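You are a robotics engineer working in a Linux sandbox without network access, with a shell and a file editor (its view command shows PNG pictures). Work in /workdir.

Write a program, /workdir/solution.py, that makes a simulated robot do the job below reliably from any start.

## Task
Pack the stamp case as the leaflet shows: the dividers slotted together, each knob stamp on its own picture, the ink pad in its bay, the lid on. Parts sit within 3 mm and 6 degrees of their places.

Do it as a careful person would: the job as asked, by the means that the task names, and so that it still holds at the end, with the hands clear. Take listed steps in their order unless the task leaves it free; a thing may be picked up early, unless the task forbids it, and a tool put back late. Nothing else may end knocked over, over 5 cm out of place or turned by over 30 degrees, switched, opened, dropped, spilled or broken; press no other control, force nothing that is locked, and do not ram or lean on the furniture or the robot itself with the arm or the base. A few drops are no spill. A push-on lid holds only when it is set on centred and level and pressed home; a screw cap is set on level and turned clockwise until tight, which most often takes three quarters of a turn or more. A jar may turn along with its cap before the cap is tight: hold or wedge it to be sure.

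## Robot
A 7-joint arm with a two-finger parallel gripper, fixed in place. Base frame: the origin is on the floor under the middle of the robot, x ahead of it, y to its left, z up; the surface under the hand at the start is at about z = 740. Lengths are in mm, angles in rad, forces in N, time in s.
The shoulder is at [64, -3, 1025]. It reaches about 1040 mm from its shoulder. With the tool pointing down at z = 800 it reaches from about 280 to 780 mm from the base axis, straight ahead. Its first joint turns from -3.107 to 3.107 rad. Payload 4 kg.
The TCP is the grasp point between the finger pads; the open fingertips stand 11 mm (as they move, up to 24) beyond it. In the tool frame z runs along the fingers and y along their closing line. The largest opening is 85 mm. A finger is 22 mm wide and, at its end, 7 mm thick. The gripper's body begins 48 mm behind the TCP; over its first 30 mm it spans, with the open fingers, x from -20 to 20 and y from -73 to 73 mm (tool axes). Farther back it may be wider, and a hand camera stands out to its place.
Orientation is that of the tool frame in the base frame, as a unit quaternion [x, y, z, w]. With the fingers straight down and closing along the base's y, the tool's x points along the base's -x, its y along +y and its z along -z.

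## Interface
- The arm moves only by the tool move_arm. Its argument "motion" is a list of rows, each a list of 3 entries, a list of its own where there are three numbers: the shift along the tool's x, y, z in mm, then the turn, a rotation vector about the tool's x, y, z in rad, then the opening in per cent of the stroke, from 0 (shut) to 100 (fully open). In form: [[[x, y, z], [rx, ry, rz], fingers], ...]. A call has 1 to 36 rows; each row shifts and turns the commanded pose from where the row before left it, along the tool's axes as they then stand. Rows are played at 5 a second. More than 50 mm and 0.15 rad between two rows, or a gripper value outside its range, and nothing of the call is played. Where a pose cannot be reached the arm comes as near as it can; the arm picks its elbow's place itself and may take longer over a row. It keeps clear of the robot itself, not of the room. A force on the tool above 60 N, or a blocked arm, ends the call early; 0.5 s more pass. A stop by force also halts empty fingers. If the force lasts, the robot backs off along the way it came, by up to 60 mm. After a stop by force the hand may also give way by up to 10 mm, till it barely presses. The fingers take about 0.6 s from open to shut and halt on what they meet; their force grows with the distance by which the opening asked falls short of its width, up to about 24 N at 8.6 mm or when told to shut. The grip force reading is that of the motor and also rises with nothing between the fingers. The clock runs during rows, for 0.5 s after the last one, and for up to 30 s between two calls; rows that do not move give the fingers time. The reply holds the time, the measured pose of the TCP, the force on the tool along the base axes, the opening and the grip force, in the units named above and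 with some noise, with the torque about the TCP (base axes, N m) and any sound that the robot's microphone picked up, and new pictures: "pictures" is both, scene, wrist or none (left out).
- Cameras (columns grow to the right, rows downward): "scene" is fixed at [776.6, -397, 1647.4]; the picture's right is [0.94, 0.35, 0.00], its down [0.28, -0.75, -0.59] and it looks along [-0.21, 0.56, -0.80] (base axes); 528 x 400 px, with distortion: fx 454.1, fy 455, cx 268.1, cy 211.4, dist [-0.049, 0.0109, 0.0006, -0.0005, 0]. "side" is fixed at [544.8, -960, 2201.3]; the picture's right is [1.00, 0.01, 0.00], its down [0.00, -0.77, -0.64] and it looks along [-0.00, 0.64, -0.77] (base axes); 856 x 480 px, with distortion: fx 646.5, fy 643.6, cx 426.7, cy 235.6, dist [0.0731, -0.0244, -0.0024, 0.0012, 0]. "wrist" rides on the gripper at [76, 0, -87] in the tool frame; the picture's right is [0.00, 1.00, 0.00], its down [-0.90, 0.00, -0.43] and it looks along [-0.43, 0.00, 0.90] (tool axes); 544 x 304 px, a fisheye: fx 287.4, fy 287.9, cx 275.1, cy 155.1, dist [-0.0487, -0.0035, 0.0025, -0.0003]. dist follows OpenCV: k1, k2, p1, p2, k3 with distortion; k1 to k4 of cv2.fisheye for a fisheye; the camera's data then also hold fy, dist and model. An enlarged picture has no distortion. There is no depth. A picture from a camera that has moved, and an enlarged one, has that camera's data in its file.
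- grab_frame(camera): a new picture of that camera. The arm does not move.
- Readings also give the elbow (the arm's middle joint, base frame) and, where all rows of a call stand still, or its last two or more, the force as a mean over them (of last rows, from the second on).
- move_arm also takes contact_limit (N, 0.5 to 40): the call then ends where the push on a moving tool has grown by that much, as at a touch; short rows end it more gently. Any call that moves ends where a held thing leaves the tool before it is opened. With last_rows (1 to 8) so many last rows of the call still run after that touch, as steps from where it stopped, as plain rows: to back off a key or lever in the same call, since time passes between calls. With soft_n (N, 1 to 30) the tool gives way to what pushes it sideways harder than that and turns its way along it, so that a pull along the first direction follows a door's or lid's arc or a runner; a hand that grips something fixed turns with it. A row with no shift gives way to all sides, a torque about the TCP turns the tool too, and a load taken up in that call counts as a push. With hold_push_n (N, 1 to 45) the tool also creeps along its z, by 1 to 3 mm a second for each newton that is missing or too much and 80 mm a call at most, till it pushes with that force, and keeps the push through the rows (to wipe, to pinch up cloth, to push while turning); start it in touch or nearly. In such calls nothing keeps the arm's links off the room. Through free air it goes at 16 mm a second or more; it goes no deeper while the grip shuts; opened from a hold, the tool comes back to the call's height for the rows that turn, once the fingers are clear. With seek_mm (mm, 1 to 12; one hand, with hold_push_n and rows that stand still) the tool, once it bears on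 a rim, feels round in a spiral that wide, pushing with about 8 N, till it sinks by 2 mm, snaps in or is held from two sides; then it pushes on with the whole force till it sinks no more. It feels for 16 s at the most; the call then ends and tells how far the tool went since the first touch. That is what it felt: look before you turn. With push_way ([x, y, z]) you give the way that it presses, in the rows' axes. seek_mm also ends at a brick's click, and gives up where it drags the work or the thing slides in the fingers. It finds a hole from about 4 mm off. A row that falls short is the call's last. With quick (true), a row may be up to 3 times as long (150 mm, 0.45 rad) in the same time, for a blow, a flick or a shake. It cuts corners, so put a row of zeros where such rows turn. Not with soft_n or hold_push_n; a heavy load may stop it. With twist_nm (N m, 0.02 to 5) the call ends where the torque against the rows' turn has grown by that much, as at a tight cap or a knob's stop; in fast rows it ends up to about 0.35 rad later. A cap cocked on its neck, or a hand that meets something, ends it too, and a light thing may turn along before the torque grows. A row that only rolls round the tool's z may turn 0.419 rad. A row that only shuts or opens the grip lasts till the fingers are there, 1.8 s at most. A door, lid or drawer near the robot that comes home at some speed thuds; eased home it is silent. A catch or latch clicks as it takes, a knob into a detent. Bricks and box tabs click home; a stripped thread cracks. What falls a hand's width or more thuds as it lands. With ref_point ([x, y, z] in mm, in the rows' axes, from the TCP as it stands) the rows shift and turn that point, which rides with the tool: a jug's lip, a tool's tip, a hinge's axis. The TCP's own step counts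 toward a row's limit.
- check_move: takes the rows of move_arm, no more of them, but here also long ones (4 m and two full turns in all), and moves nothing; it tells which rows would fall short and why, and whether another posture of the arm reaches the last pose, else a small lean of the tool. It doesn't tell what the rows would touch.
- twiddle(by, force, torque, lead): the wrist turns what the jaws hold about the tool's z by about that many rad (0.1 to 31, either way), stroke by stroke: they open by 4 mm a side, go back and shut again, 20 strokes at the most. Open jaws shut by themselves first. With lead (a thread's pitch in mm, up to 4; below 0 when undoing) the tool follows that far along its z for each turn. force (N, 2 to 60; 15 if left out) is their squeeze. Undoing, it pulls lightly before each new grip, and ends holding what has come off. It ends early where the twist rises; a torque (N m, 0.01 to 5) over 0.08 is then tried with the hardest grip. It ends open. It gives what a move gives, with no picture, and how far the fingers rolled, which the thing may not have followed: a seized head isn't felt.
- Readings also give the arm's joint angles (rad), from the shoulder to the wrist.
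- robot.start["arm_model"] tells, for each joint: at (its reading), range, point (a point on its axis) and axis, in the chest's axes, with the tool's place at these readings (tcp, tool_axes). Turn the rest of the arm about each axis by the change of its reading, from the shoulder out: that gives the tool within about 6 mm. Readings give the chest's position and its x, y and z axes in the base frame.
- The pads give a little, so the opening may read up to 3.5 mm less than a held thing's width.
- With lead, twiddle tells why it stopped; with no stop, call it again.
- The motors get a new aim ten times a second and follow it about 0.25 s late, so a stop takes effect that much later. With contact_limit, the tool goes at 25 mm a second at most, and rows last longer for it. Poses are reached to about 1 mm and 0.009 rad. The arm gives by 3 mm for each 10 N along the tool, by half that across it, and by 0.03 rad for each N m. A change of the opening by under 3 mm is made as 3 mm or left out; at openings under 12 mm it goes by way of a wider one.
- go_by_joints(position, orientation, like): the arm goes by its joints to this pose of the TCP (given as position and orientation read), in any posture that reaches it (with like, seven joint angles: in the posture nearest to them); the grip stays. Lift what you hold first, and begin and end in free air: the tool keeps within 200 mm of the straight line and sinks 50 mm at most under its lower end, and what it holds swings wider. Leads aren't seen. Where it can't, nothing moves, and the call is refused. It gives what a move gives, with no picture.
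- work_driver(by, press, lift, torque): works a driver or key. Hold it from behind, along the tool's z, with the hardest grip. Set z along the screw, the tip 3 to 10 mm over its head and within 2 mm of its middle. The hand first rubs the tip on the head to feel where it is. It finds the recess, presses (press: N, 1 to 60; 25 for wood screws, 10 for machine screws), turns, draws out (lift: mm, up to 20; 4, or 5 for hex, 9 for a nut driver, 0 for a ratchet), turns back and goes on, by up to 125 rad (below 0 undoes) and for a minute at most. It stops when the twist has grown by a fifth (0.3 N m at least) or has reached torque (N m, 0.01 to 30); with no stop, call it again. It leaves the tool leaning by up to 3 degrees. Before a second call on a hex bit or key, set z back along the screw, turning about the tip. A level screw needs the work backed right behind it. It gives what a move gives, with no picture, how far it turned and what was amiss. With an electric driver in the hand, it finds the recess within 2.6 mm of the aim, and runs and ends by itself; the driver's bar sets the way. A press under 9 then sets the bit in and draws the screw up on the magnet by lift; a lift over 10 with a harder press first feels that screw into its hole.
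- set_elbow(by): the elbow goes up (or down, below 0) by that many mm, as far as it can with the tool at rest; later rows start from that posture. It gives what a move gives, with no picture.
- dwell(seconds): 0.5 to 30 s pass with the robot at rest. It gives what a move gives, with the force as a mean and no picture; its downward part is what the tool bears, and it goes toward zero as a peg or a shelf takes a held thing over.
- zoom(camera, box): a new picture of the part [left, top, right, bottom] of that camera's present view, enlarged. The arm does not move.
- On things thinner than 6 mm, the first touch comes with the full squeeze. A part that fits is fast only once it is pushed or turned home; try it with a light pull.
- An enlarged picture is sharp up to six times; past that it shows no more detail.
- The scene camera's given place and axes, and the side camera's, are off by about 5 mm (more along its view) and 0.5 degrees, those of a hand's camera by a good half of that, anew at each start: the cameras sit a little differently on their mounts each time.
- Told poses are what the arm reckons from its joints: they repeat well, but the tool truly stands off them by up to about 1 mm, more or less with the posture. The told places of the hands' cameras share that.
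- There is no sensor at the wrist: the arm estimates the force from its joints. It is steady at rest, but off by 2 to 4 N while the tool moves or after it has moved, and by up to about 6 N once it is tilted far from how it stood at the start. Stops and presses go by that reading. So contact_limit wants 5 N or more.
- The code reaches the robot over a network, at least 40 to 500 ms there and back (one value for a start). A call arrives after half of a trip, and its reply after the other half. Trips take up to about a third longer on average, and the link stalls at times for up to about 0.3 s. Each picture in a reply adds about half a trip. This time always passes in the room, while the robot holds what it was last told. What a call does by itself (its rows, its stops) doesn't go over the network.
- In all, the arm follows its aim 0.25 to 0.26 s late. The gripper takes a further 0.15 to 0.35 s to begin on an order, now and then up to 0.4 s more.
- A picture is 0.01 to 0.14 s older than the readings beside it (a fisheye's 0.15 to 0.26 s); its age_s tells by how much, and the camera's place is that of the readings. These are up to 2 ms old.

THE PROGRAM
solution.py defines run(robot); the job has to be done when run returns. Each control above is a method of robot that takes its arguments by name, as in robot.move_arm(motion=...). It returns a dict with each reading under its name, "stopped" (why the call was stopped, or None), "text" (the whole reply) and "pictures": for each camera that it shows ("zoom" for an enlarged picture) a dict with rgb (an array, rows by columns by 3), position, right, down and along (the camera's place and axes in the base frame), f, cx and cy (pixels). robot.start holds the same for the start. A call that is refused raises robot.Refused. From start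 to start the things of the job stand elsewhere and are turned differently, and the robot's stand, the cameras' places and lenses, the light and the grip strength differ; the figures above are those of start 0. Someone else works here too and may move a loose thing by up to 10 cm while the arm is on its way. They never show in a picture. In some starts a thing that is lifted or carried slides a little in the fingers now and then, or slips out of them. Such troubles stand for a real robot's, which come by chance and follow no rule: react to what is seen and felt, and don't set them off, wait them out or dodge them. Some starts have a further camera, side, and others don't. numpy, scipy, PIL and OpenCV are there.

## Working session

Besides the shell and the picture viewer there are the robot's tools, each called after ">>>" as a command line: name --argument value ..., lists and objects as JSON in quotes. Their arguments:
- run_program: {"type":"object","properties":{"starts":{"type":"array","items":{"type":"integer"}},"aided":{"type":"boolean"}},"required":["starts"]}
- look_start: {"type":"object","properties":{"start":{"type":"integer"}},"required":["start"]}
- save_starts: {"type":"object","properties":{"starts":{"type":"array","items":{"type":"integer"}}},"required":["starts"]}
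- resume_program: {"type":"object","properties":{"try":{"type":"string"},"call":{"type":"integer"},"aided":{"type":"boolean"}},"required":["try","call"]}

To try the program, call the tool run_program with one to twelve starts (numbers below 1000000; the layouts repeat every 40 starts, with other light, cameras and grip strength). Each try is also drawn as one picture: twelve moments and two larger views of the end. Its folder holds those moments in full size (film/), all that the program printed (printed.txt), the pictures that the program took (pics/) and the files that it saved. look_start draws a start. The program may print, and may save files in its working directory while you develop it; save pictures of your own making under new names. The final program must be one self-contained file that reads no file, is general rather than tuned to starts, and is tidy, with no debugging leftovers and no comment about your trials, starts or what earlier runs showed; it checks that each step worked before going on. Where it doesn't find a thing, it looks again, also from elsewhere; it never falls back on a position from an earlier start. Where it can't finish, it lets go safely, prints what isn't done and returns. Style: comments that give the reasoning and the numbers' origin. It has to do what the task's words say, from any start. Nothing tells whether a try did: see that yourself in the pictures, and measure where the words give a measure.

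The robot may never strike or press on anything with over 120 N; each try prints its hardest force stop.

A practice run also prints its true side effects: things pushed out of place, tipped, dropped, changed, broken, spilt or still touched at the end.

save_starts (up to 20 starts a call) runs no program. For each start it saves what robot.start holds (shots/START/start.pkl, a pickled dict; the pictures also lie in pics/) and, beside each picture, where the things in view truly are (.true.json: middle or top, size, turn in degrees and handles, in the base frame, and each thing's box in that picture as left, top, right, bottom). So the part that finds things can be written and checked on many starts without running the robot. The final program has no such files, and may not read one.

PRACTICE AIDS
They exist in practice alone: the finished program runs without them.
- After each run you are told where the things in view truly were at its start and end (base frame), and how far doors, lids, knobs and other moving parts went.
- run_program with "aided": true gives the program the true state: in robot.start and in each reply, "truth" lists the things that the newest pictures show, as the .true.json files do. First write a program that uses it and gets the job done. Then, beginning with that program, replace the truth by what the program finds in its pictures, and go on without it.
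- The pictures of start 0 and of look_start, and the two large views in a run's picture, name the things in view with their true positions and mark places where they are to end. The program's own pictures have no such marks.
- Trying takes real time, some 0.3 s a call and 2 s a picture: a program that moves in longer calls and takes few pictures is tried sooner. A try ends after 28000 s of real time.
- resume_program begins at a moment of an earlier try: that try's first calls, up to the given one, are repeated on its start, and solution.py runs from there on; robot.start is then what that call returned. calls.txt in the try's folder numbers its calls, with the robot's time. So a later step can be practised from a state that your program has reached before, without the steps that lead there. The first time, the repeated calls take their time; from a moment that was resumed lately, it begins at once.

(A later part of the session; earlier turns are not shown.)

```bash
cd /workdir && mkdir -p v && cat > /tmp/b.py <<'E'
import pickle,cv2,numpy as np
for g in range(4):
    ims=[]
    for i in range(g*10,g*10+10):
        s=pickle.load(open(f'shots/{i}/start.pkl','rb'))
        im=s['pictures']['scene']['rgb'][:,:,::-1].copy()
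        print(i,im.shape,s['pictures']['scene']['position'],s['pictures']['scene']['f'],s['pictures']['wrist']['f'],s['pictures']['wrist']['rgb'].shape,s['chest position'])
        im=cv2.resize(im,(528,400))
        cv2.putText(im,str(i),(5,25),0,0.8,(0,255,255),2)
        ims.append(im)
    ims+= [np.zeros_like(im)]*2
    cv2.imwrite(f'v/scenes{g}.jpg',np.vstack([np.hstack(ims[k*4:k*4+4]) for k in range(3)]))
E
python3 /tmp/b.py
```

```text
0 (400, 528, 3) [ 776.6 -397.  1647.4] 454.1 287.4 (304, 544, 3) [0.1, -0.0, 1024.9]
1 (400, 528, 3) [-150.9  409.4 1737.2] 446.5 287.4 (304, 544, 3) [0.1, -0.1, 1024.7]
2 (400, 528, 3) [-185.   698.1 1545.8] 427.9 287.4 (304, 544, 3) [-0.0, 0.1, 1024.9]
3 (400, 528, 3) [ 702.4 -991.5 1568. ] 531.1 287.4 (304, 544, 3) [-0.2, -0.0, 1024.9]
4 (400, 528, 3) [-163.9  586.  1524.2] 437.6 287.4 (304, 544, 3) [-0.1, -0.2, 1024.8]
5 (400, 528, 3) [ 180.8  427.9 1605.2] 458.4 287.4 (304, 544, 3) [0.0, -0.1, 1024.8]
6 (400, 528, 3) [ 651.5 -477.5 1485.2] 441.9 287.4 (304, 544, 3) [0.0, 0.1, 1024.8]
7 (400, 528, 3) [ 612.3 -554.5 1558.5] 422.3 287.4 (304, 544, 3) [0.0, 0.1, 1024.9]
8 (400, 528, 3) [-252.5  556.5 1618. ] 407.9 287.4 (304, 544, 3) [-0.0, -0.1, 1024.9]
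9 (400, 528, 3) [ 620.1 -600.6 1418.7] 422.0 287.4 (304, 544, 3) [-0.1, -0.1, 1024.9]
10 (400, 528, 3) [-352.3  413.7 1439.4] 485.5 287.4 (304, 544, 3) [0.0, 0.1, 1024.8]
11 (400, 528, 3) [ 890.5 -536.2 1527.1] 464.4 287.4 (304, 544, 3) [-0.2, 0.1, 1024.7]
12 (400, 528, 3) [ 659.8 -516.3 1983.4] 531.1 287.4 (304, 544, 3) [0.1, 0.1, 1024.8]
13 (400, 528, 3) [ 519.  -633.8 1427.3] 425.6 287.4 (304, 544, 3) [0.2, 0.1, 1025.0]
14 (400, 528, 3) [1037.1 -385.  1477. ] 444.5 287.4 (304, 544, 3) [-0.1, -0.2, 1024.8]
15 (400, 528, 3) [ 845.8 -244.6 1687.1] 415.3 287.4 (304, 544, 3) [0.1, -0.0, 1024.8]
16 (400, 528, 3) [1054.2 -867.6 1593.3] 531.1 287.4 (304, 544, 3) [-0.1, -0.0, 1024.9]
17 (400, 528, 3) [-374.8  381.1 1457.2] 456.6 287.4 (304, 544, 3) [0.0, 0.0, 1024.8]
18 (400, 528, 3) [  109.8 -1112.   1719.9] 531.1 287.4 (304, 544, 3) [0.0, 0.1, 1024.9]
19 (400, 528, 3) [ 656.1 -616.3 1512.1] 432.8 287.4 (304, 544, 3) [-0.0, 0.0, 1024.7]
20 (400, 528, 3) [ 614.5 -554.  1690.7] 419.4 287.4 (304, 544, 3) [-0.2, 0.1, 1024.8]
21 (400, 528, 3) [ 577.7 -566.5 1578. ] 412.3 287.4 (304, 544, 3) [-0.0, 0.0, 1024.8]
22 (400, 528, 3) [ 686.8 -825.2 1812.3] 531.1 287.4 (304, 544, 3) [0.1, 0.0, 1024.8]
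23 (400, 528, 3) [ 668.3 -505.3 1521. ] 438.1 287.4 (304, 544, 3) [0.1, 0.0, 1024.8]
24 (400, 528, 3) [ 539.  -942.9 1583.4] 531.1 287.4 (304, 544, 3) [0.1, 0.0, 1024.8]
25 (400, 528, 3) [-260.2  390.1 1609.9] 531.1 287.4 (304, 544, 3) [0.1, 0.0, 1024.8]
26 (400, 528, 3) [ -95.1  409.5 1776.8] 430.6 287.4 (304, 544, 3) [0.1, -0.0, 1024.8]
27 (400, 528, 3) [-340.6  614.4 1435.7] 451.5 287.4 (304, 544, 3) [0.1, -0.0, 1025.0]
28 (400, 528, 3) [ 888.3 -400.8 1499.4] 445.8 287.4 (304, 544, 3) [0.2, -0.0, 1024.8]
29 (400, 528, 3) [-132.   312.4 1740.4] 453.0 287.4 (304, 544, 3) [-0.2, -0.1, 1024.8]
30 (400, 528, 3) [-222.2  408.3 1663.4] 432.0 287.4 (304, 544, 3) [-0.1, -0.2, 1024.8]
31 (400, 528, 3) [-170.1  558.5 1589.7] 447.3 287.4 (304, 544, 3) [-0.0, -0.0, 1024.9]
32 (400, 528, 3) [ 628.6 -781.1 1430.4] 405.5 287.4 (304, 544, 3) [0.1, -0.1, 1024.8]
33 (400, 528, 3) [ 850.8 -627.1 1557.9] 424.6 287.4 (304, 544, 3) [0.3, 0.1, 1024.8]
34 (400, 528, 3) [ 633.4 -381.8 1639.3] 453.0 287.4 (304, 544, 3) [-0.1, 0.0, 1024.8]
35 (400, 528, 3) [ 827.  -546.9 1397. ] 459.8 287.4 (304, 544, 3) [0.1, -0.0, 1024.9]
36 (400, 528, 3) [-191.6  523.4 1545.2] 506.8 287.4 (304, 544, 3) [0.2, 0.0, 1024.9]
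37 (400, 528, 3) [ 830.2 -442.  1469.1] 464.6 287.4 (304, 544, 3) [0.1, -0.2, 1024.9]
38 (400, 528, 3) [ 604.7 -323.3 1651.9] 447.2 287.4 (304, 544, 3) [-0.0, 0.0, 1024.9]
39 (400, 528, 3) [ -34.1  447.4 1731.5] 410.6 287.4 (304, 544, 3) [-0.1, 0.0, 1024.6]
```

View /workdir/v/scenes0.jpg

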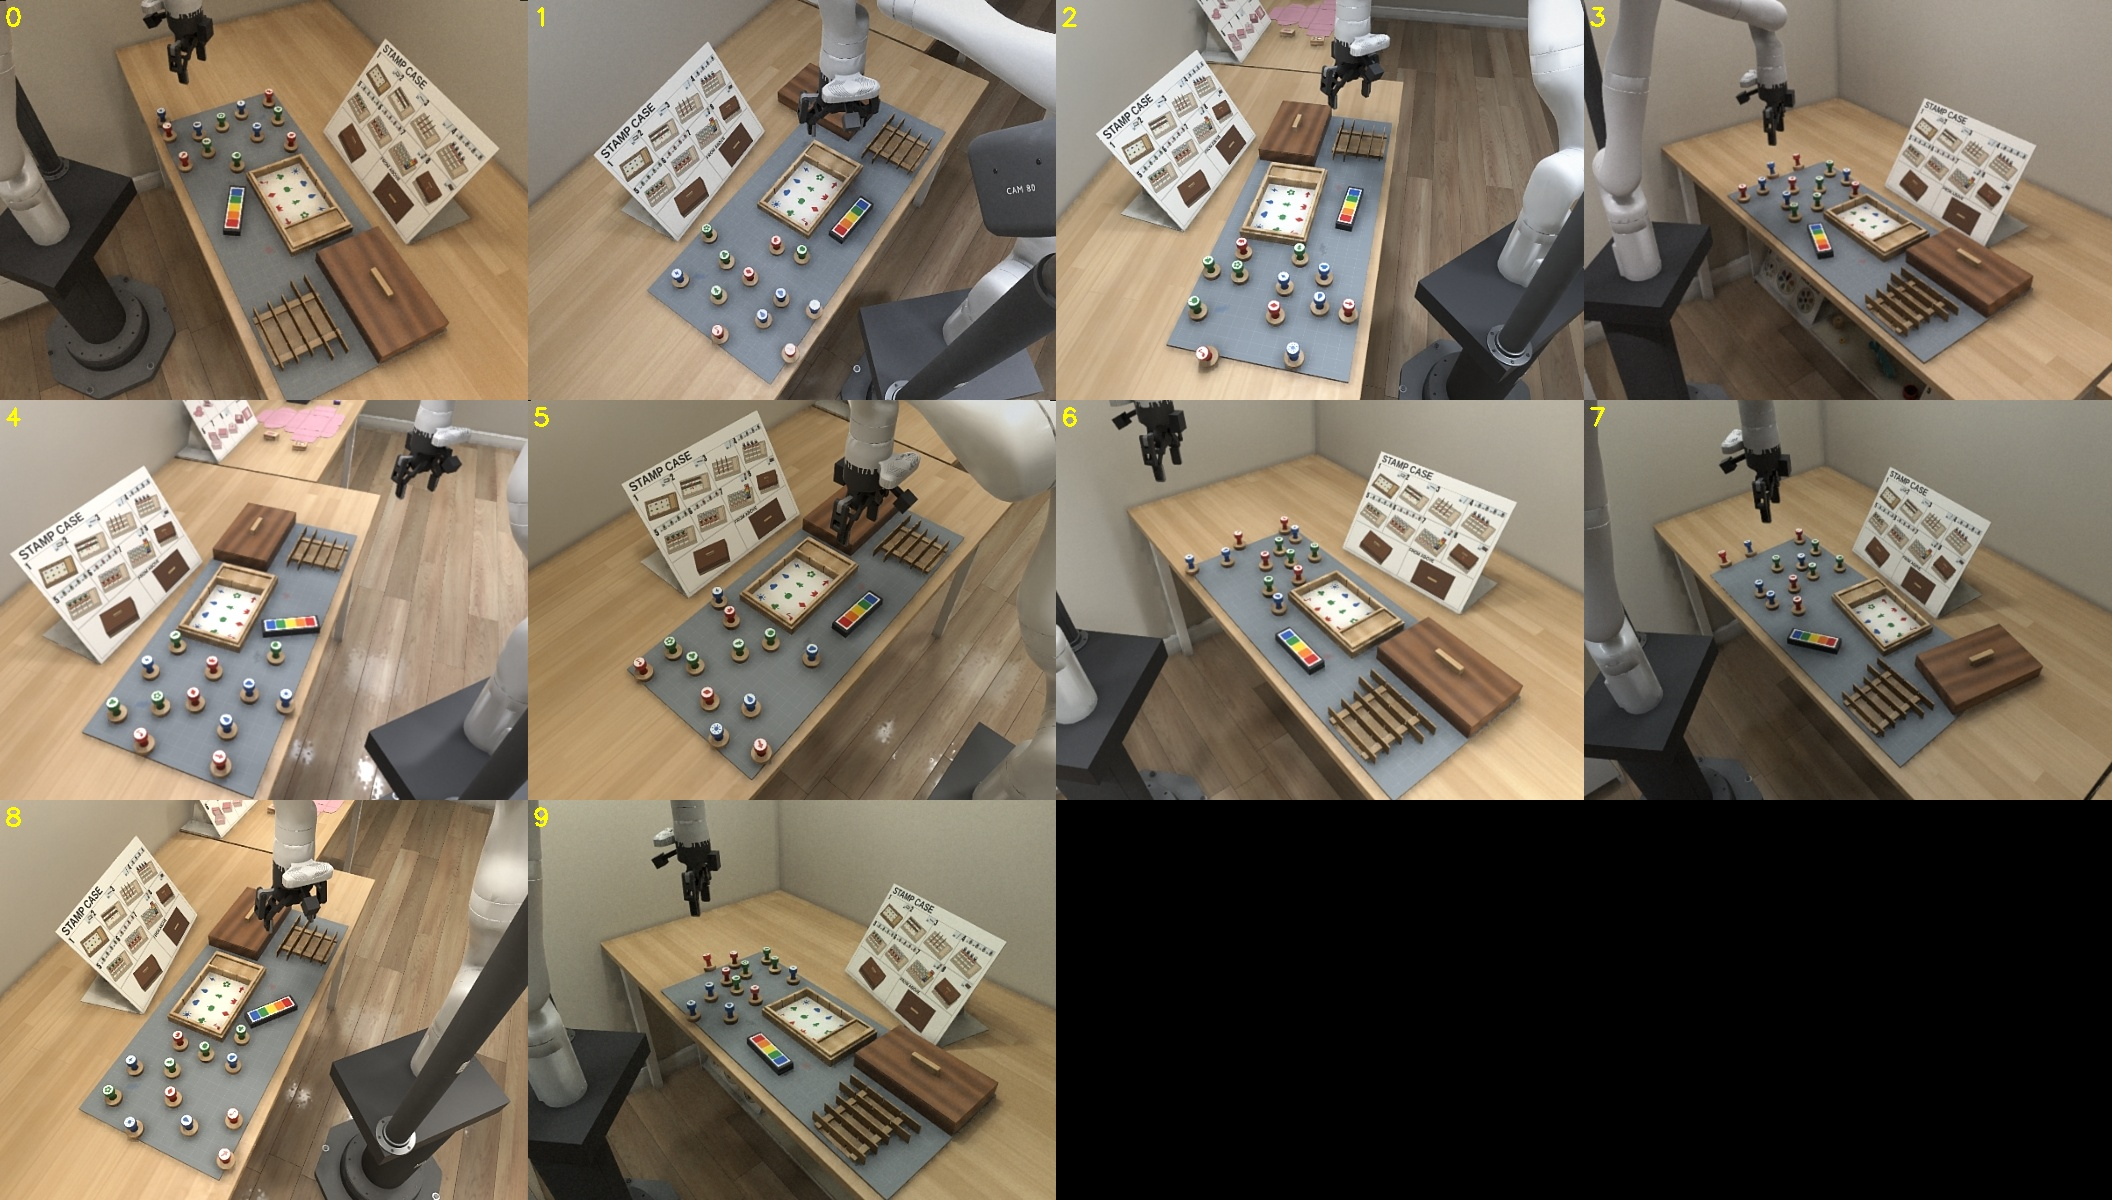

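View /workdir/v/scenes1.jpg

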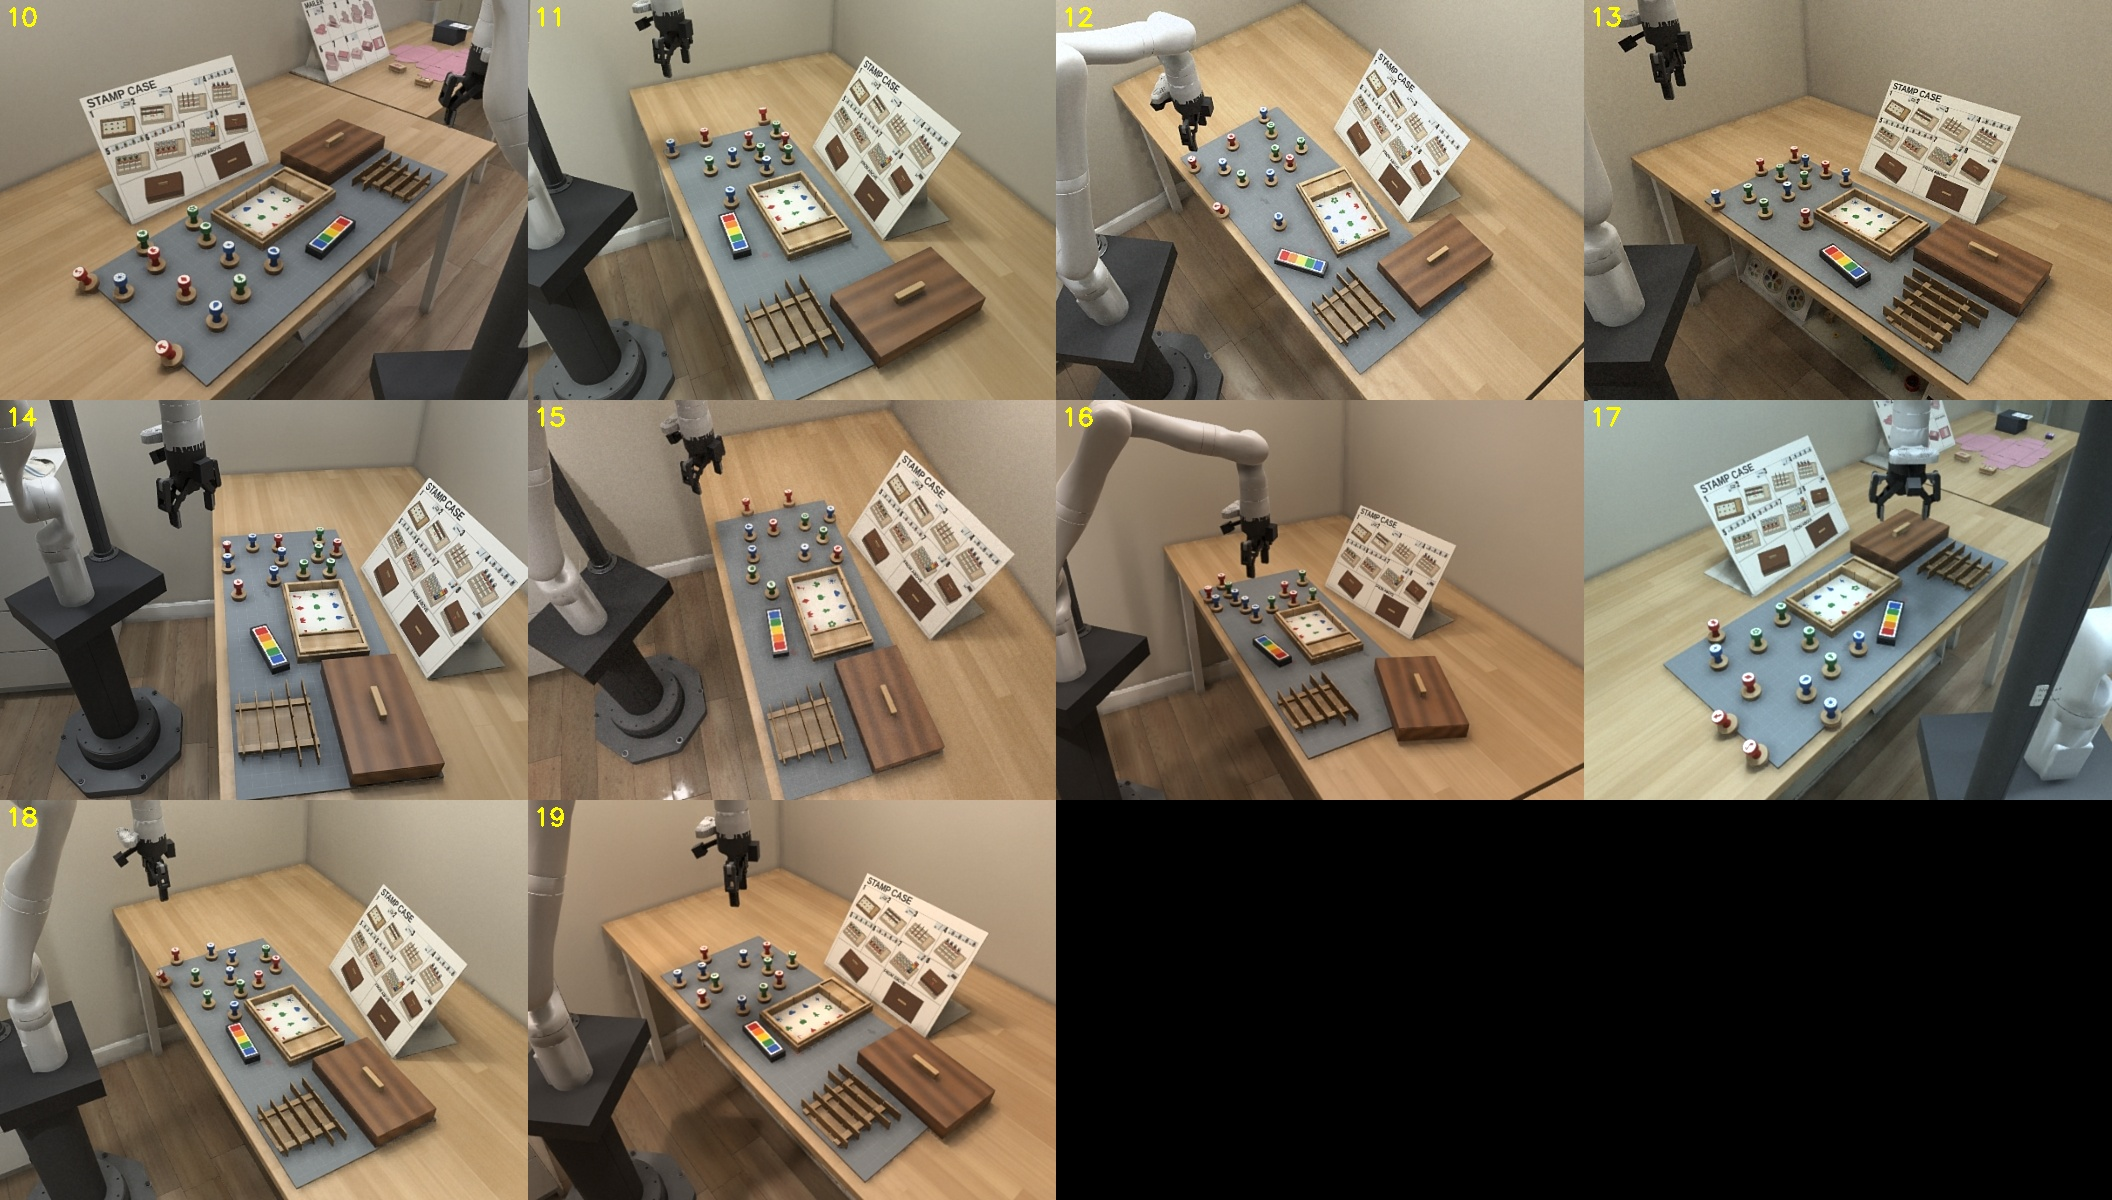

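```bash
cd /workdir && mkdir -p dev && cat > dev/base.py <<'E'
import numpy as np, cv2, pickle, time
from scipy.spatial.transform import Rotation as Rot
def down(yaw, lean=0.0):
    # tool x along base direction yaw
    c,s=np.cos(yaw),np.sin(yaw)
    R=np.array([[c,s,0],[s,-c,0],[0,0,-1.]])
    return R@Rot.from_rotvec([0,lean,0]).as_matrix()
class Arm:
    def __init__(s,robot):
        s.r=robot; s.last=robot.start; s.open=100; s.n=0
    @property
    def p(s): return np.array(s.last['position'],float)
    @property
    def R(s): return Rot.from_quat(s.last['orientation']).as_matrix()
    def go(s,p,R=None,step=40,opening=None,**kw):
        if opening is not None: s.open=opening
        p0,R0=s.p,s.R
        if R is None: R=R0
        p=np.array(p,float)
        rv=Rot.from_matrix(R0.T@R).as_rotvec()
        n=int(max(1,np.ceil(np.linalg.norm(p-p0)/step),np.ceil(np.linalg.norm(rv)/0.14)))
        rows=[];Rc=R0
        for i in range(n):
            rows.append([(Rc.T@(p-p0)/n).tolist(),(rv/n).tolist(),s.open]); Rc=Rc@Rot.from_rotvec(rv/n).as_matrix()
        for i in range(0,n,36):
            s.last=s.r.move_arm(motion=rows[i:i+36],**kw)
        print('go',np.round(p,1),'->',s.last['position'],'rot err',np.round(Rot.from_matrix(R.T@s.R).as_rotvec(),4),s.last['stopped'],s.last['contact_force'],s.last['joint angles'],s.last['time'])
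        return s.last
    def save(s,name,rep):
        pickle.dump(rep,open(name+'.pkl','wb'))
E
cat dev/base.py > solution.py; cat >> solution.py <<'E'
def run(robot):
    a=Arm(robot)
    print(robot.start.get('truth'))
    Y=np.radians(-135)
    a.go([520,250,1050],down(Y,-0.3))
    print(a.last['text'])
    r=robot.grab_frame(camera='wrist'); a.save('leaf',r); print(r['text'], list(r))
    r=robot.zoom(camera='wrist',box=[150,60,400,304]); a.save('leafz',r); print(r['text'],{k:(v if k!='rgb' else v.shape) for k,v in r['pictures']['zoom'].items()})
    for name,p in [('case',(603,277)),('rack',(703,-33)),('lid',(840,100)),('pad',(470,190)),('st',(350,440))]:
        R=down(Y,0.446)
        cam=np.array([p[0],p[1],1020.])
        a.go(cam-R@[76,0,-87],R)
        r=robot.grab_frame(camera='wrist'); a.save(name,r)
        print(r.get('truth'))
        r=robot.zoom(camera='wrist',box=[120,0,424,304]); a.save(name+'z',r);print({k:(v if k!='rgb' else v.shape) for k,v in r['pictures']['zoom'].items()})
E
```

```text
(no output)
```

>>> run_program --starts '[0]' --aided true

```text
start 0: the program ran to its end; ended at 16 s after 18 calls; force stops 0; side effects: none; picture: runs/003_start0/film.png
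truly, at the start (base frame, mm): stamp case middle [603.0, 277.0, 762.0], turned -45.0 degrees; long divider middle [726.0, -10.0, 764.0], turned -45.0 degrees; long divider middle [749.0, 14.0, 764.0], turned -45.0 degrees; short divider middle [656.0, -80.0, 764.0], turned -45.0 degrees; short divider middle [680.0, -57.0, 764.0], turned -45.0 degrees; short divider middle [703.0, -33.0, 764.0], turned -45.0 degrees; sun knob stamp middle [149.0, 426.0, 772.0], turned -39.0 degrees; cloud knob stamp middle [427.0, 461.0, 772.0], turned 41.0 degrees; raindrop knob stamp middle [271.0, 409.0, 772.0], turned -61.0 degrees; lightning knob stamp middle [350.0, 532.0, 772.0], turned -143.0 degrees; clover knob stamp middle [459.0, 544.0, 772.0], turned -48.0 degrees; apple knob stamp middle [416.0, 338.0, 772.0], turned 115.0 degrees; spruce knob stamp middle [322.0, 358.0, 772.0], turned -64.0 degrees; blossom knob stamp middle [318.0, 464.0, 772.0], turned 82.0 degrees; note knob stamp middle [194.0, 377.0, 772.0], turned 110.0 degrees; diamond knob stamp middle [527.0, 458.0, 772.0], turned -44.0 degrees
truly, at the end (base frame, mm): stamp case middle [603.0, 277.0, 762.0], turned -45.0 degrees; long divider middle [726.0, -10.0, 764.0], turned -45.0 degrees; long divider middle [749.0, 14.0, 764.0], turned -45.0 degrees; short divider middle [656.0, -80.0, 764.0], turned -45.0 degrees; short divider middle [680.0, -57.0, 764.0], turned -45.0 degrees; short divider middle [703.0, -33.0, 764.0], turned -45.0 degrees; sun knob stamp middle [149.0, 426.0, 772.0], turned -39.0 degrees; cloud knob stamp middle [427.0, 461.0, 772.0], turned 41.0 degrees; raindrop knob stamp middle [271.0, 409.0, 772.0], turned -61.0 degrees; lightning knob stamp middle [350.0, 532.0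, 772.0], turned -143.0 degrees; clover knob stamp middle [459.0, 544.0, 772.0], turned -48.0 degrees; apple knob stamp middle [416.0, 338.0, 772.0], turned 115.0 degrees; spruce knob stamp middle [322.0, 358.0, 772.0], turned -64.0 degrees; blossom knob stamp middle [318.0, 464.0, 772.0], turned 82.0 degrees; note knob stamp middle [194.0, 377.0, 772.0], turned 110.0 degrees; diamond knob stamp middle [527.0, 458.0, 772.0], turned -44.0 degrees
0], 'yaw': -45.0, 'tilt': 0, 'foot_top_z': [747.0, 778.0]}, {'name': 'long divider', 'centre': [726.0, -10.0, 764.0], 'size': [186.0, 2.0, 26.0], 'yaw': -45.0, 'tilt': 0, 'foot_top_z': [751.0, 777.0]}, {'name': 'long divider', 'centre': [749.0, 14.0, 764.0], 'size': [186.0, 2.0, 26.0], 'yaw': -45.0, 'tilt': 0, 'foot_top_z': [751.0, 777.0]}, {'name': 'short divider', 'centre': [656.0, -80.0, 764.0], 'size': [140.0, 3.0, 26.0], 'yaw': -45.0, 'tilt': 0, 'foot_top_z': [751.0, 777.0]}, {'name': 'short divider', 'centre': [680.0, -57.0, 764.0], 'size': [140.0, 3.0, 26.0], 'yaw': -45.0, 'tilt': 0, 'foot_top_z': [751.0, 777.0]}, {'name': 'short divider', 'centre': [703.0, -33.0, 764.0], 'size': [140.0, 3.0, 26.0], 'yaw': -45.0, 'tilt': 0, 'foot_top_z': [751.0, 777.0]}, {'name': 'sun knob stamp', 'centre': [149.0, 426.0, 772.0], 'size': [40.0, 40.0, 51.0], 'yaw': -39.0, 'tilt': 0, 'foot_top_z': [747.0, 798.0]}, {'name': 'cloud knob stamp', 'centre': [427.0, 461.0, 772.0], 'size': [40.0, 40.0, 51.0], 'yaw': 41.0, 'tilt': 0, 'foot_top_z': [747.0, 798.0]}, {'name': 'raindrop knob stamp', 'centre': [271.0, 409.0, 772.0], 'size': [40.0, 40.0, 51.0], 'yaw': -61.0, 'tilt': 0, 'foot_top_z': [747.0, 798.0]}, {'name': 'lightning knob stamp', 'centre': [350.0, 532.0, 772.0], 'size': [40.0, 40.0, 51.0], 'yaw': -143.0, 'tilt': 0, 'foot_top_z': [747.0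, 798.0]}, {'name': 'clover knob stamp', 'centre': [459.0, 544.0, 772.0], 'size': [40.0, 40.0, 51.0], 'yaw': -48.0, 'tilt': 0, 'foot_top_z': [747.0, 798.0]}, {'name': 'apple knob stamp', 'centre': [416.0, 338.0, 772.0], 'size': [40.0, 40.0, 51.0], 'yaw': 115.0, 'tilt': 0, 'foot_top_z': [747.0, 798.0]}, {'name': 'spruce knob stamp', 'centre': [322.0, 358.0, 772.0], 'size': [40.0, 40.0, 51.0], 'yaw': -64.0, 'tilt': 0, 'foot_top_z': [747.0, 798.0]}, {'name': 'blossom knob stamp', 'centre': [318.0, 464.0, 772.0], 'size': [40.0, 40.0, 51.0], 'yaw': 82.0, 'tilt': 0, 'foot_top_z': [747.0, 798.0]}, {'name': 'note knob stamp', 'centre': [194.0, 377.0, 772.0], 'size': [40.0, 40.0, 51.0], 'yaw': 110.0, 'tilt': 0, 'foot_top_z': [747.0, 798.0]}, {'name': 'diamond knob stamp', 'centre': [527.0, 458.0, 772.0], 'size': [40.0, 40.0, 51.0], 'yaw': -44.0, 'tilt': 0, 'foot_top_z': [747.0, 798.0]}]
{'position': array([ 350.6,  439.6, 1020.6]), 'right': array([-0.7081,  0.7061,  0.0043]), 'down': array([ 0.7061,  0.7081, -0.0031]), 'along': array([-5.2e-03,  8.0e-04, -1.0e+00]), 'f': 393.5, 'cx': 279.1, 'cy': 279.2, 'age_s': 0.223, 'rgb': (544, 544, 3)}
```

```bash
cd /workdir && ls -R runs/003_start0 | head -80; cut -c1-700 runs/003_start0/printed.txt | grep -v "^\[{'name"; cat runs/003_start0/calls.txt | cut -c1-200
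```

```text
runs/003_start0:
calls.txt
case.pkl
casez.pkl
film
film.png
leaf.pkl
leafz.pkl
lid.pkl
lidz.pkl
pad.pkl
padz.pkl
pics
printed.txt
rack.pkl
rackz.pkl
solution.py
st.pkl
stz.pkl

runs/003_start0/film:
00_0s.png
01_0s.png
02_7s.png
03_7s.png
04_7s.png
05_7s.png
06_12s.png
07_12s.png
08_12s.png
09_12s.png
10_16s.png
11_16s.png

runs/003_start0/pics:
000_scene.json
000_scene.png
000_side.json
000_side.png
000_wrist.json
000_wrist.png
002_wrist.json
002_wrist.png
003_zoom.json
003_zoom.png
006_wrist.json
006_wrist.png
007_zoom.json
007_zoom.png
009_wrist.json
009_wrist.png
010_zoom.json
010_zoom.png
012_wrist.json
012_wrist.png
013_zoom.json
013_zoom.png
016_wrist.json
016_wrist.png
017_zoom.json
017_zoom.png
019_wrist.json
019_wrist.png
020_zoom.json
020_zoom.png
go [ 520.  250. 1050.] -> [518.9, 250.8, 1050.3] rot err [ 0.003   0.0035 -0.002 ] None [2.7, 1.2, 0.9] [-0.22, 0.52, -1.068, 1.477, 0.485, 1.119, 3.056] 2.8
time: 2.8
position: [518.9, 250.8, 1050.3]
orientation: [-0.379, 0.913, 0.055, 0.137]
contact_force: [2.7, 1.2, 0.9]
wrist_torque: [-0.26, 0.41, 0.28]
grip_width: 85.3
gripper_force: 0.0
joint angles: [-0.22, 0.52, -1.068, 1.477, 0.485, 1.119, 3.056]
elbow: [257.1, -53.0, 1393.1]
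joints allow a turn about the tool's z of: [6.283, -0.524]
chest position: [0.1, -0.0, 1024.9]
chest axes: [[1.0, 0.0, 0.0], [0.0, 1.0, 0.0], [0.0, 0.0, 1.0]]
taken ['stopped', 'text', 'taken', 'truth', 'pictures']
1.77 times; it has an f, cx and cy of its own {'position': array([ 450.8,  180.3, 1111.3]), 'right': array([-0.7073,  0.7069, -0.0029]), 'down': array([0.5196, 0.5228, 0.6758]), 'along': array([ 0.4793,  0.4765, -0.7371]), 'f': 509.6, 'cx': 272.0, 'cy': 205.5, 'age_s': 0.222, 'rgb': (544, 544, 3)}
go [624.9 298.9 908.7] -> [593.0, 283.2, 950.4] rot err [-0.0042 -0.2264 -0.0005] None [2.7, 3.2, 0.6] [0.288, 1.246, -1.539, 0.541, 1.353, 2.051, 3.068] 7.0
{'position': array([ 555.3,  242.8, 1051.7]), 'right': array([-0.706 ,  0.7082,  0.0037]), 'down': array([0.6908, 0.6875, 0.2239]), 'along': array([ 0.156 ,  0.1606, -0.9747]), 'f': 393.5, 'cx': 279.1, 'cy': 279.2, 'age_s': 0.241, 'rgb': (544, 544, 3)}
go [724.9 -11.1 908.7] -> [595.8, 272.3, 948.1] rot err [ 0.0003 -0.2216  0.0097] None [1.2, 1.6, -0.2] [0.264, 1.246, -1.536, 0.569, 1.347, 2.047, 3.06] 8.6
{'position': array([ 557.6,  232.6, 1049.6]), 'right': array([-0.7012,  0.7129, -0.0031]), 'down': array([0.6949, 0.6844, 0.2209]), 'along': array([ 0.1597,  0.1528, -0.9753]), 'f': 393.5, 'cx': 279.1, 'cy': 279.2, 'age_s': 0.22, 'rgb': (544, 544, 3)}
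go [861.9 121.9 908.7] -> [598.4, 270.0, 947.0] rot err [ 0.0011 -0.2234  0.0099] None [0.8, 2.5, -0.8] [0.26, 1.248, -1.532, 0.564, 1.349, 2.046, 3.07] 10.2
{'position': array([ 559.9,  230.8, 1048.5]), 'right': array([-0.7013,  0.7128, -0.0032]), 'down': array([0.6947, 0.6844, 0.2213]), 'along': array([ 0.1599,  0.153 , -0.9752]), 'f': 393.5, 'cx': 279.1, 'cy': 279.2, 'age_s': 0.245, 'rgb': (544, 544, 3)}
go [491.9 211.9 908.7] -> [492.2, 211.1, 908.6] rot err [ 0.0036 -0.0079  0.002 ] None [1.5, 1.2, 1.5] [0.086, 1.171, -1.295, 1.079, 0.951, 1.951, 2.801] 12.3
{'position': array([ 470.1,  188.7, 1019.6]), 'right': array([-0.7078,  0.7064, -0.0012]), 'down': array([0.7064, 0.7078, 0.0025]), 'along': array([ 2.7e-03,  9.0e-04, -1.0e+00]), 'f': 393.5, 'cx': 279.1, 'cy': 279.2, 'age_s': 0.236, 'rgb': (544, 544, 3)}
go [371.9 461.9 908.7] -> [371.2, 463.0, 909.1] rot err [-0.0001  0.0036 -0.0023] None [0.6, 2.0, -0.3] [0.744, 1.272, -1.197, 0.508, 0.895, 2.063, 2.651] 15.1
{'position': array([ 350.6,  439.6, 1020.6]), 'right': array([-0.7081,  0.7061,  0.0043]), 'down': array([ 0.7061,  0.7081, -0.0031]), 'along': array([-5.2e-03,  8.0e-04, -1.0e+00]), 'f': 393.5, 'cx': 279.1, 'cy': 279.2, 'age_s': 0.223, 'rgb': (544, 544, 3)}
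1 2.8 s move_arm
2 3.0 s grab_frame
3 3.4 s zoom
4 7.0 s move_arm
5 7.2 s grab_frame
6 7.6 s zoom
7 8.6 s move_arm
8 8.8 s grab_frame
9 9.2 s zoom
10 10.2 s move_arm
11 10.4 s grab_frame
12 10.7 s zoom
13 12.3 s move_arm
14 12.6 s grab_frame
15 12.9 s zoom
16 15.1 s move_arm
17 15.3 s grab_frame
18 15.7 s zoom
```

```bash
cd /workdir && cat > dev/mont.py <<'E'
import sys,cv2,numpy as np
def mont(ims,out,cols=3,scale=1.0,labels=None):
    ims=[cv2.resize(i,None,fx=scale,fy=scale,interpolation=cv2.INTER_CUBIC) if scale!=1 else i for i in ims]
    ims=[cv2.cvtColor(i,cv2.COLOR_GRAY2BGR) if i.ndim==2 else i for i in ims]
    h=max(i.shape[0] for i in ims);w=max(i.shape[1] for i in ims)
    rows=(len(ims)+cols-1)//cols
    M=np.zeros((rows*h,min(cols,len(ims))*w,3),np.uint8)
    for k,i in enumerate(ims):
        M[k//cols*h:k//cols*h+i.shape[0],k%cols*w:k%cols*w+i.shape[1]]=i
        if labels: cv2.putText(M,str(labels[k]),(k%cols*w+3,k//cols*h+14),0,0.45,(0,255,255),1)
    cv2.imwrite(out,M)
if __name__=='__main__':
    mont([cv2.imread(f) for f in sys.argv[4:]],sys.argv[1],int(sys.argv[2]),float(sys.argv[3]),[f.split('/')[-1] for f in sys.argv[4:]])
E
cd runs/003_start0/pics; python3 /workdir/dev/mont.py /workdir/v/a.jpg 3 1 003_zoom.png 007_zoom.png 020_zoom.png 002_wrist.png 006_wrist.png 016_wrist.png
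```

```text
(no output)
```

View /workdir/v/a.jpg

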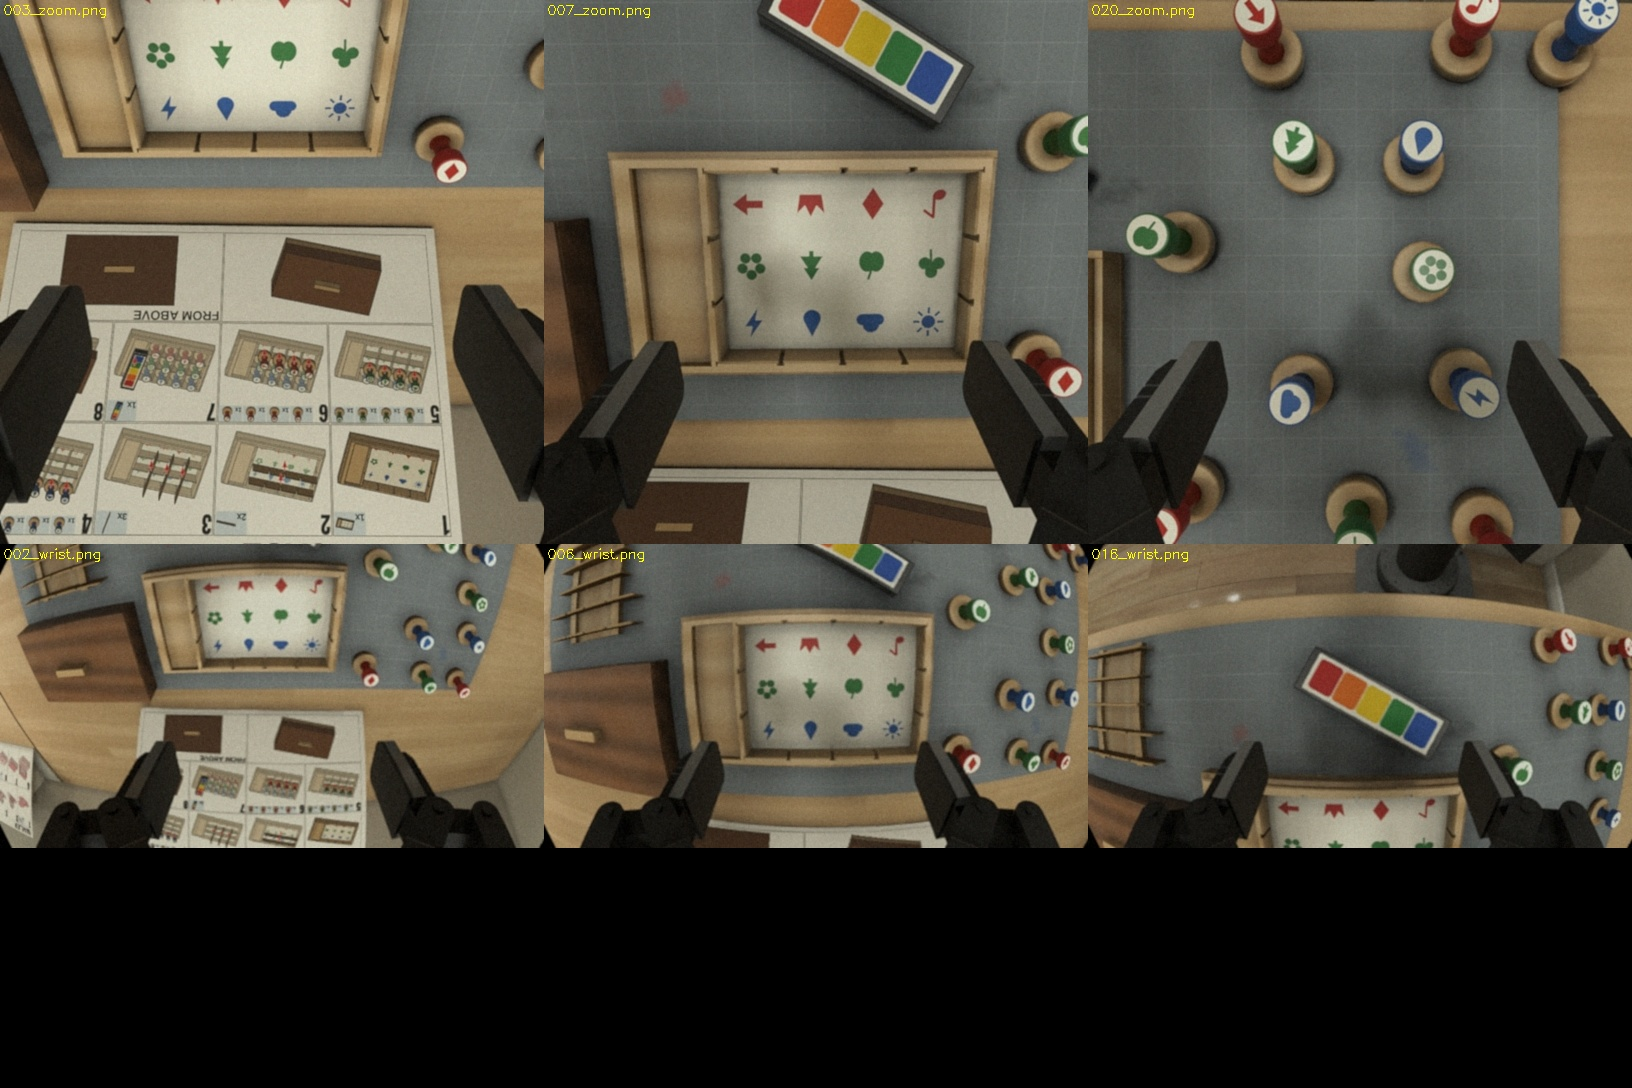

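```bash
cd /workdir && cat dev/base.py > solution.py; cat >> solution.py <<'E'
def proj(pic,P):
    d=np.array(P,float)-pic['position']
    x,y,z=d@pic['right'],d@pic['down'],d@pic['along']
    r=np.hypot(x,y);th=np.arctan2(r,z)
    if pic.get('model')=='fisheye':
        k=pic['dist'];s=th*(1+k[0]*th**2+k[1]*th**4+k[2]*th**6+k[3]*th**8)/r
    else: s=1/z
    return pic['cx']+pic['f']*x*s,pic['cy']+pic['f']*y*s
def run(robot):
    a=Arm(robot)
    def z(name,P,h,cam='wrist'):
        pic=robot.grab_frame(camera=cam)['pictures'][cam]
        u,v=proj(pic,P)
        try:
            r=robot.zoom(camera=cam,box=[int(u-h),int(v-h),int(u+h),int(v+h)]);a.save(name,r)
            cv2.imwrite('z_'+name+'.png',r['pictures']['zoom']['rgb'][:,:,::-1])
            print(name,u,v,r['text'],{k:(v if k!='rgb' else v.shape) for k,v in r['pictures']['zoom'].items()},pic['along'])
        except robot.Refused as e: print('refused',name,u,v,e)
    Y=np.radians(-135)
    a.go([520,250,1050],down(Y,-0.45))
    for i,(u,v) in enumerate([(200,190),(310,190),(200,240),(310,240)]):
        r=robot.zoom(camera='wrist',box=[u-60,v-60,u+60,v+60]);cv2.imwrite(f'z_leaf{i}.png',r['pictures']['zoom']['rgb'][::-1,::-1,::-1])
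    a.go([540,-170,950],down(np.radians(-160),0))
    a.go([590,-150,830],down(np.radians(-140),-0.3))
    z('rack1',[690,-45,765],130)
    z('rack2',[690,-45,765],50)
    z('lid1',[820,80,790],130)
    a.go([680,-50,900],down(np.radians(-140),0))
    z('rack3',[700,-35,765],150)
    z('lid2',[820,80,790],100)
    a.go([680,-50,900],down(np.radians(135),0))
    a.go([640,30,850],down(np.radians(135),0))
    z('rack4',[700,-35,765],150)
    z('lid3',[820,80,790],100)
    z('lids',[820,80,790],80,'scene')
    z('racks',[700,-35,765],60,'scene')
    a.go([603,277,900],down(np.radians(135),0))
    z('case1',[603,277,765],150)
    a.go([603,277,900],down(Y,0))
    z('case2',[603,277,765],170)
    a.go([500,174,830],down(Y,-0.3))
    z('case3',[603,277,765],170)
    z('st',[416,338,772],50)
    a.go([350,270,830],down(Y,-0.5))
    z('st2',[416,338,772],60)
    z('st3',[527,458,772],40)
E
```

```text
(no output)
```

>>> run_program --starts '[0]'

```text
start 0: the program ran to its end; ended at 33 s after 44 calls; force stops 0; side effects: none; picture: runs/004_start0/film.png
truly, at the start (base frame, mm): stamp case middle [603.0, 277.0, 762.0], turned -45.0 degrees; long divider middle [726.0, -10.0, 764.0], turned -45.0 degrees; long divider middle [749.0, 14.0, 764.0], turned -45.0 degrees; short divider middle [656.0, -80.0, 764.0], turned -45.0 degrees; short divider middle [680.0, -57.0, 764.0], turned -45.0 degrees; short divider middle [703.0, -33.0, 764.0], turned -45.0 degrees; sun knob stamp middle [149.0, 426.0, 772.0], turned -39.0 degrees; cloud knob stamp middle [427.0, 461.0, 772.0], turned 41.0 degrees; raindrop knob stamp middle [271.0, 409.0, 772.0], turned -61.0 degrees; lightning knob stamp middle [350.0, 532.0, 772.0], turned -143.0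 degrees; clover knob stamp middle [459.0, 544.0, 772.0], turned -48.0 degrees; apple knob stamp middle [416.0, 338.0, 772.0], turned 115.0 degrees; spruce knob stamp middle [322.0, 358.0, 772.0], turned -64.0 degrees; blossom knob stamp middle [318.0, 464.0, 772.0], turned 82.0 degrees; note knob stamp middle [194.0, 377.0, 772.0], turned 110.0 degrees; diamond knob stamp middle [527.0, 458.0, 772.0], turned -44.0 degrees
truly, at the end (base frame, mm): stamp case middle [603.0, 277.0, 762.0], turned -45.0 degrees; long divider middle [726.0, -10.0, 764.0], turned -45.0 degrees; long divider middle [749.0, 14.0, 764.0], turned -45.0 degrees; short divider middle [656.0, -80.0, 764.0], turned -45.0 degrees; short divider middle [680.0, -57.0, 764.0], turned -45.0 degrees; short divider middle [703.0, -33.0, 764.0], turned -45.0 degrees; sun knob stamp middle [149.0, 426.0, 772.0], turned -39.0 degrees; cloud knob stamp middle [427.0, 461.0, 772.0], turned 41.0 degrees; raindrop knob stamp middle [271.0, 409.0, 772.0], turned -61.0 degrees; lightning knob stamp middle [350.0, 532.0, 772.0], turned -143.0 degrees; clover knob stamp middle [459.0, 544.0, 772.0], turned -48.0 degrees; apple knob stamp middle [416.0, 338.0, 772.0], turned 115.0 degrees; spruce knob stamp middle [322.0, 358.0, 772.0], turned -64.0 degrees; blossom knob stamp middle [318.0, 464.0, 772.0], turned 82.0 degrees; note knob stamp middle [194.0, 377.0, 772.0], turned 110.0 degrees; diamond knob stamp middle [527.0, 458.0, 772.0], turned -44.0 degrees
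), 'along': array([-0.207 ,  0.5568, -0.8044]), 'f': 1120.8, 'cx': 16.8, 'cy': 5.9, 'age_s': 0.069, 'rgb': (399, 528, 3)} [-0.207   0.5568 -0.8044]
racks 294.7046313327287 323.90708315119394 3.30 times; it has an f, cx and cy of its own {'position': array([ 776.6, -397. , 1647.4]), 'right': array([0.9373, 0.3484, 0.    ]), 'down': array([ 0.2803, -0.754 , -0.594 ]), 'along': array([-0.207 ,  0.5568, -0.8044]), 'f': 1496.3, 'cx': 177.6, 'cy': -169.8, 'age_s': 0.095, 'rgb': (399, 528, 3)} [-0.207   0.5568 -0.8044]
go [603. 277. 900.] -> [603.6, 276.7, 899.1] rot err [ 0.0022 -0.0052  0.0005] None [1.7, 0.8, 0.0] [0.038, 1.288, -1.604, 1.03, 1.347, 1.747, 1.265] 21.9
refused case1 276.20265125372345 121.6611365130473 -28 is not a number from 0 to 304
go [603. 277. 900.] -> [602.8, 278.4, 900.2] rot err [-0.0063 -0.0004  0.0058] None [1.4, 3.1, 2.3] [0.042, 1.328, -1.696, 1.026, 1.419, 1.799, 2.82] 26.4
refused case2 274.68771272765696 120.8889161793367 -49 is not a number from 0 to 304
go [500. 174. 830.] -> [500.4, 173.4, 830.2] rot err [-0.0002  0.0003 -0.0034] None [0.5, 3.7, 0.5] [-0.469, 1.473, -1.782, 1.984, 1.6, 1.503, 2.398] 28.8
refused case3 276.9753866542094 255.06170888806832 425 is not a number from 0 to 304
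st 482.08679984577714 194.4378299448439 2.26 times; it has an f, cx and cy of its own {'position': array([432.3, 103.2, 891.1]), 'right': array([-0.7085,  0.7057, -0.0029]), 'down': array([0.5181, 0.5229, 0.6768]), 'along': array([ 0.4791,  0.478 , -0.7362]), 'f': 650.4, 'cx': -403.2, 'cy': 127.3, 'age_s': 0.223, 'rgb': (544, 544, 3)} [ 0.4791  0.4781 -0.7362]
go [350. 270. 830.] -> [350.2, 269.3, 829.1] rot err [ 0.0004 -0.0028 -0.0006] None [0.5, 0.2, 1.6] [-0.103, 1.396, -1.74, 2.456, 1.834, 1.55, 1.552] 31.9
st2 279.937889454734 206.20287919915867 4.19 times; it has an f, cx and cy of its own {'position': array([274.5, 191.6, 868.9]), 'right': array([-7.065e-01,  7.077e-01, -2.000e-04]), 'down': array([0.413 , 0.4125, 0.812 ]), 'along': array([ 0.5746,  0.5736, -0.5837]), 'f': 1204.4, 'cx': 253.5, 'cy': 39.8, 'age_s': 0.227, 'rgb': (544, 544, 3)} [ 0.5753  0.5734 -0.5833]
st3 282.91218363551036 259.384304010587 5.65 times; it has an f, cx and cy of its own {'position': array([274.5, 191.6, 868.9]), 'right': array([-7.065e-01,  7.078e-01,  1.000e-04]), 'down': array([0.4133, 0.4125, 0.8118]), 'along': array([ 0.5744,  0.5736, -0.584 ]), 'f': 1624.1, 'cx': 227.5, 'cy': -367.8, 'age_s': 0.217, 'rgb': (544, 544, 3)} [ 0.5745  0.5736 -0.5839]
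```

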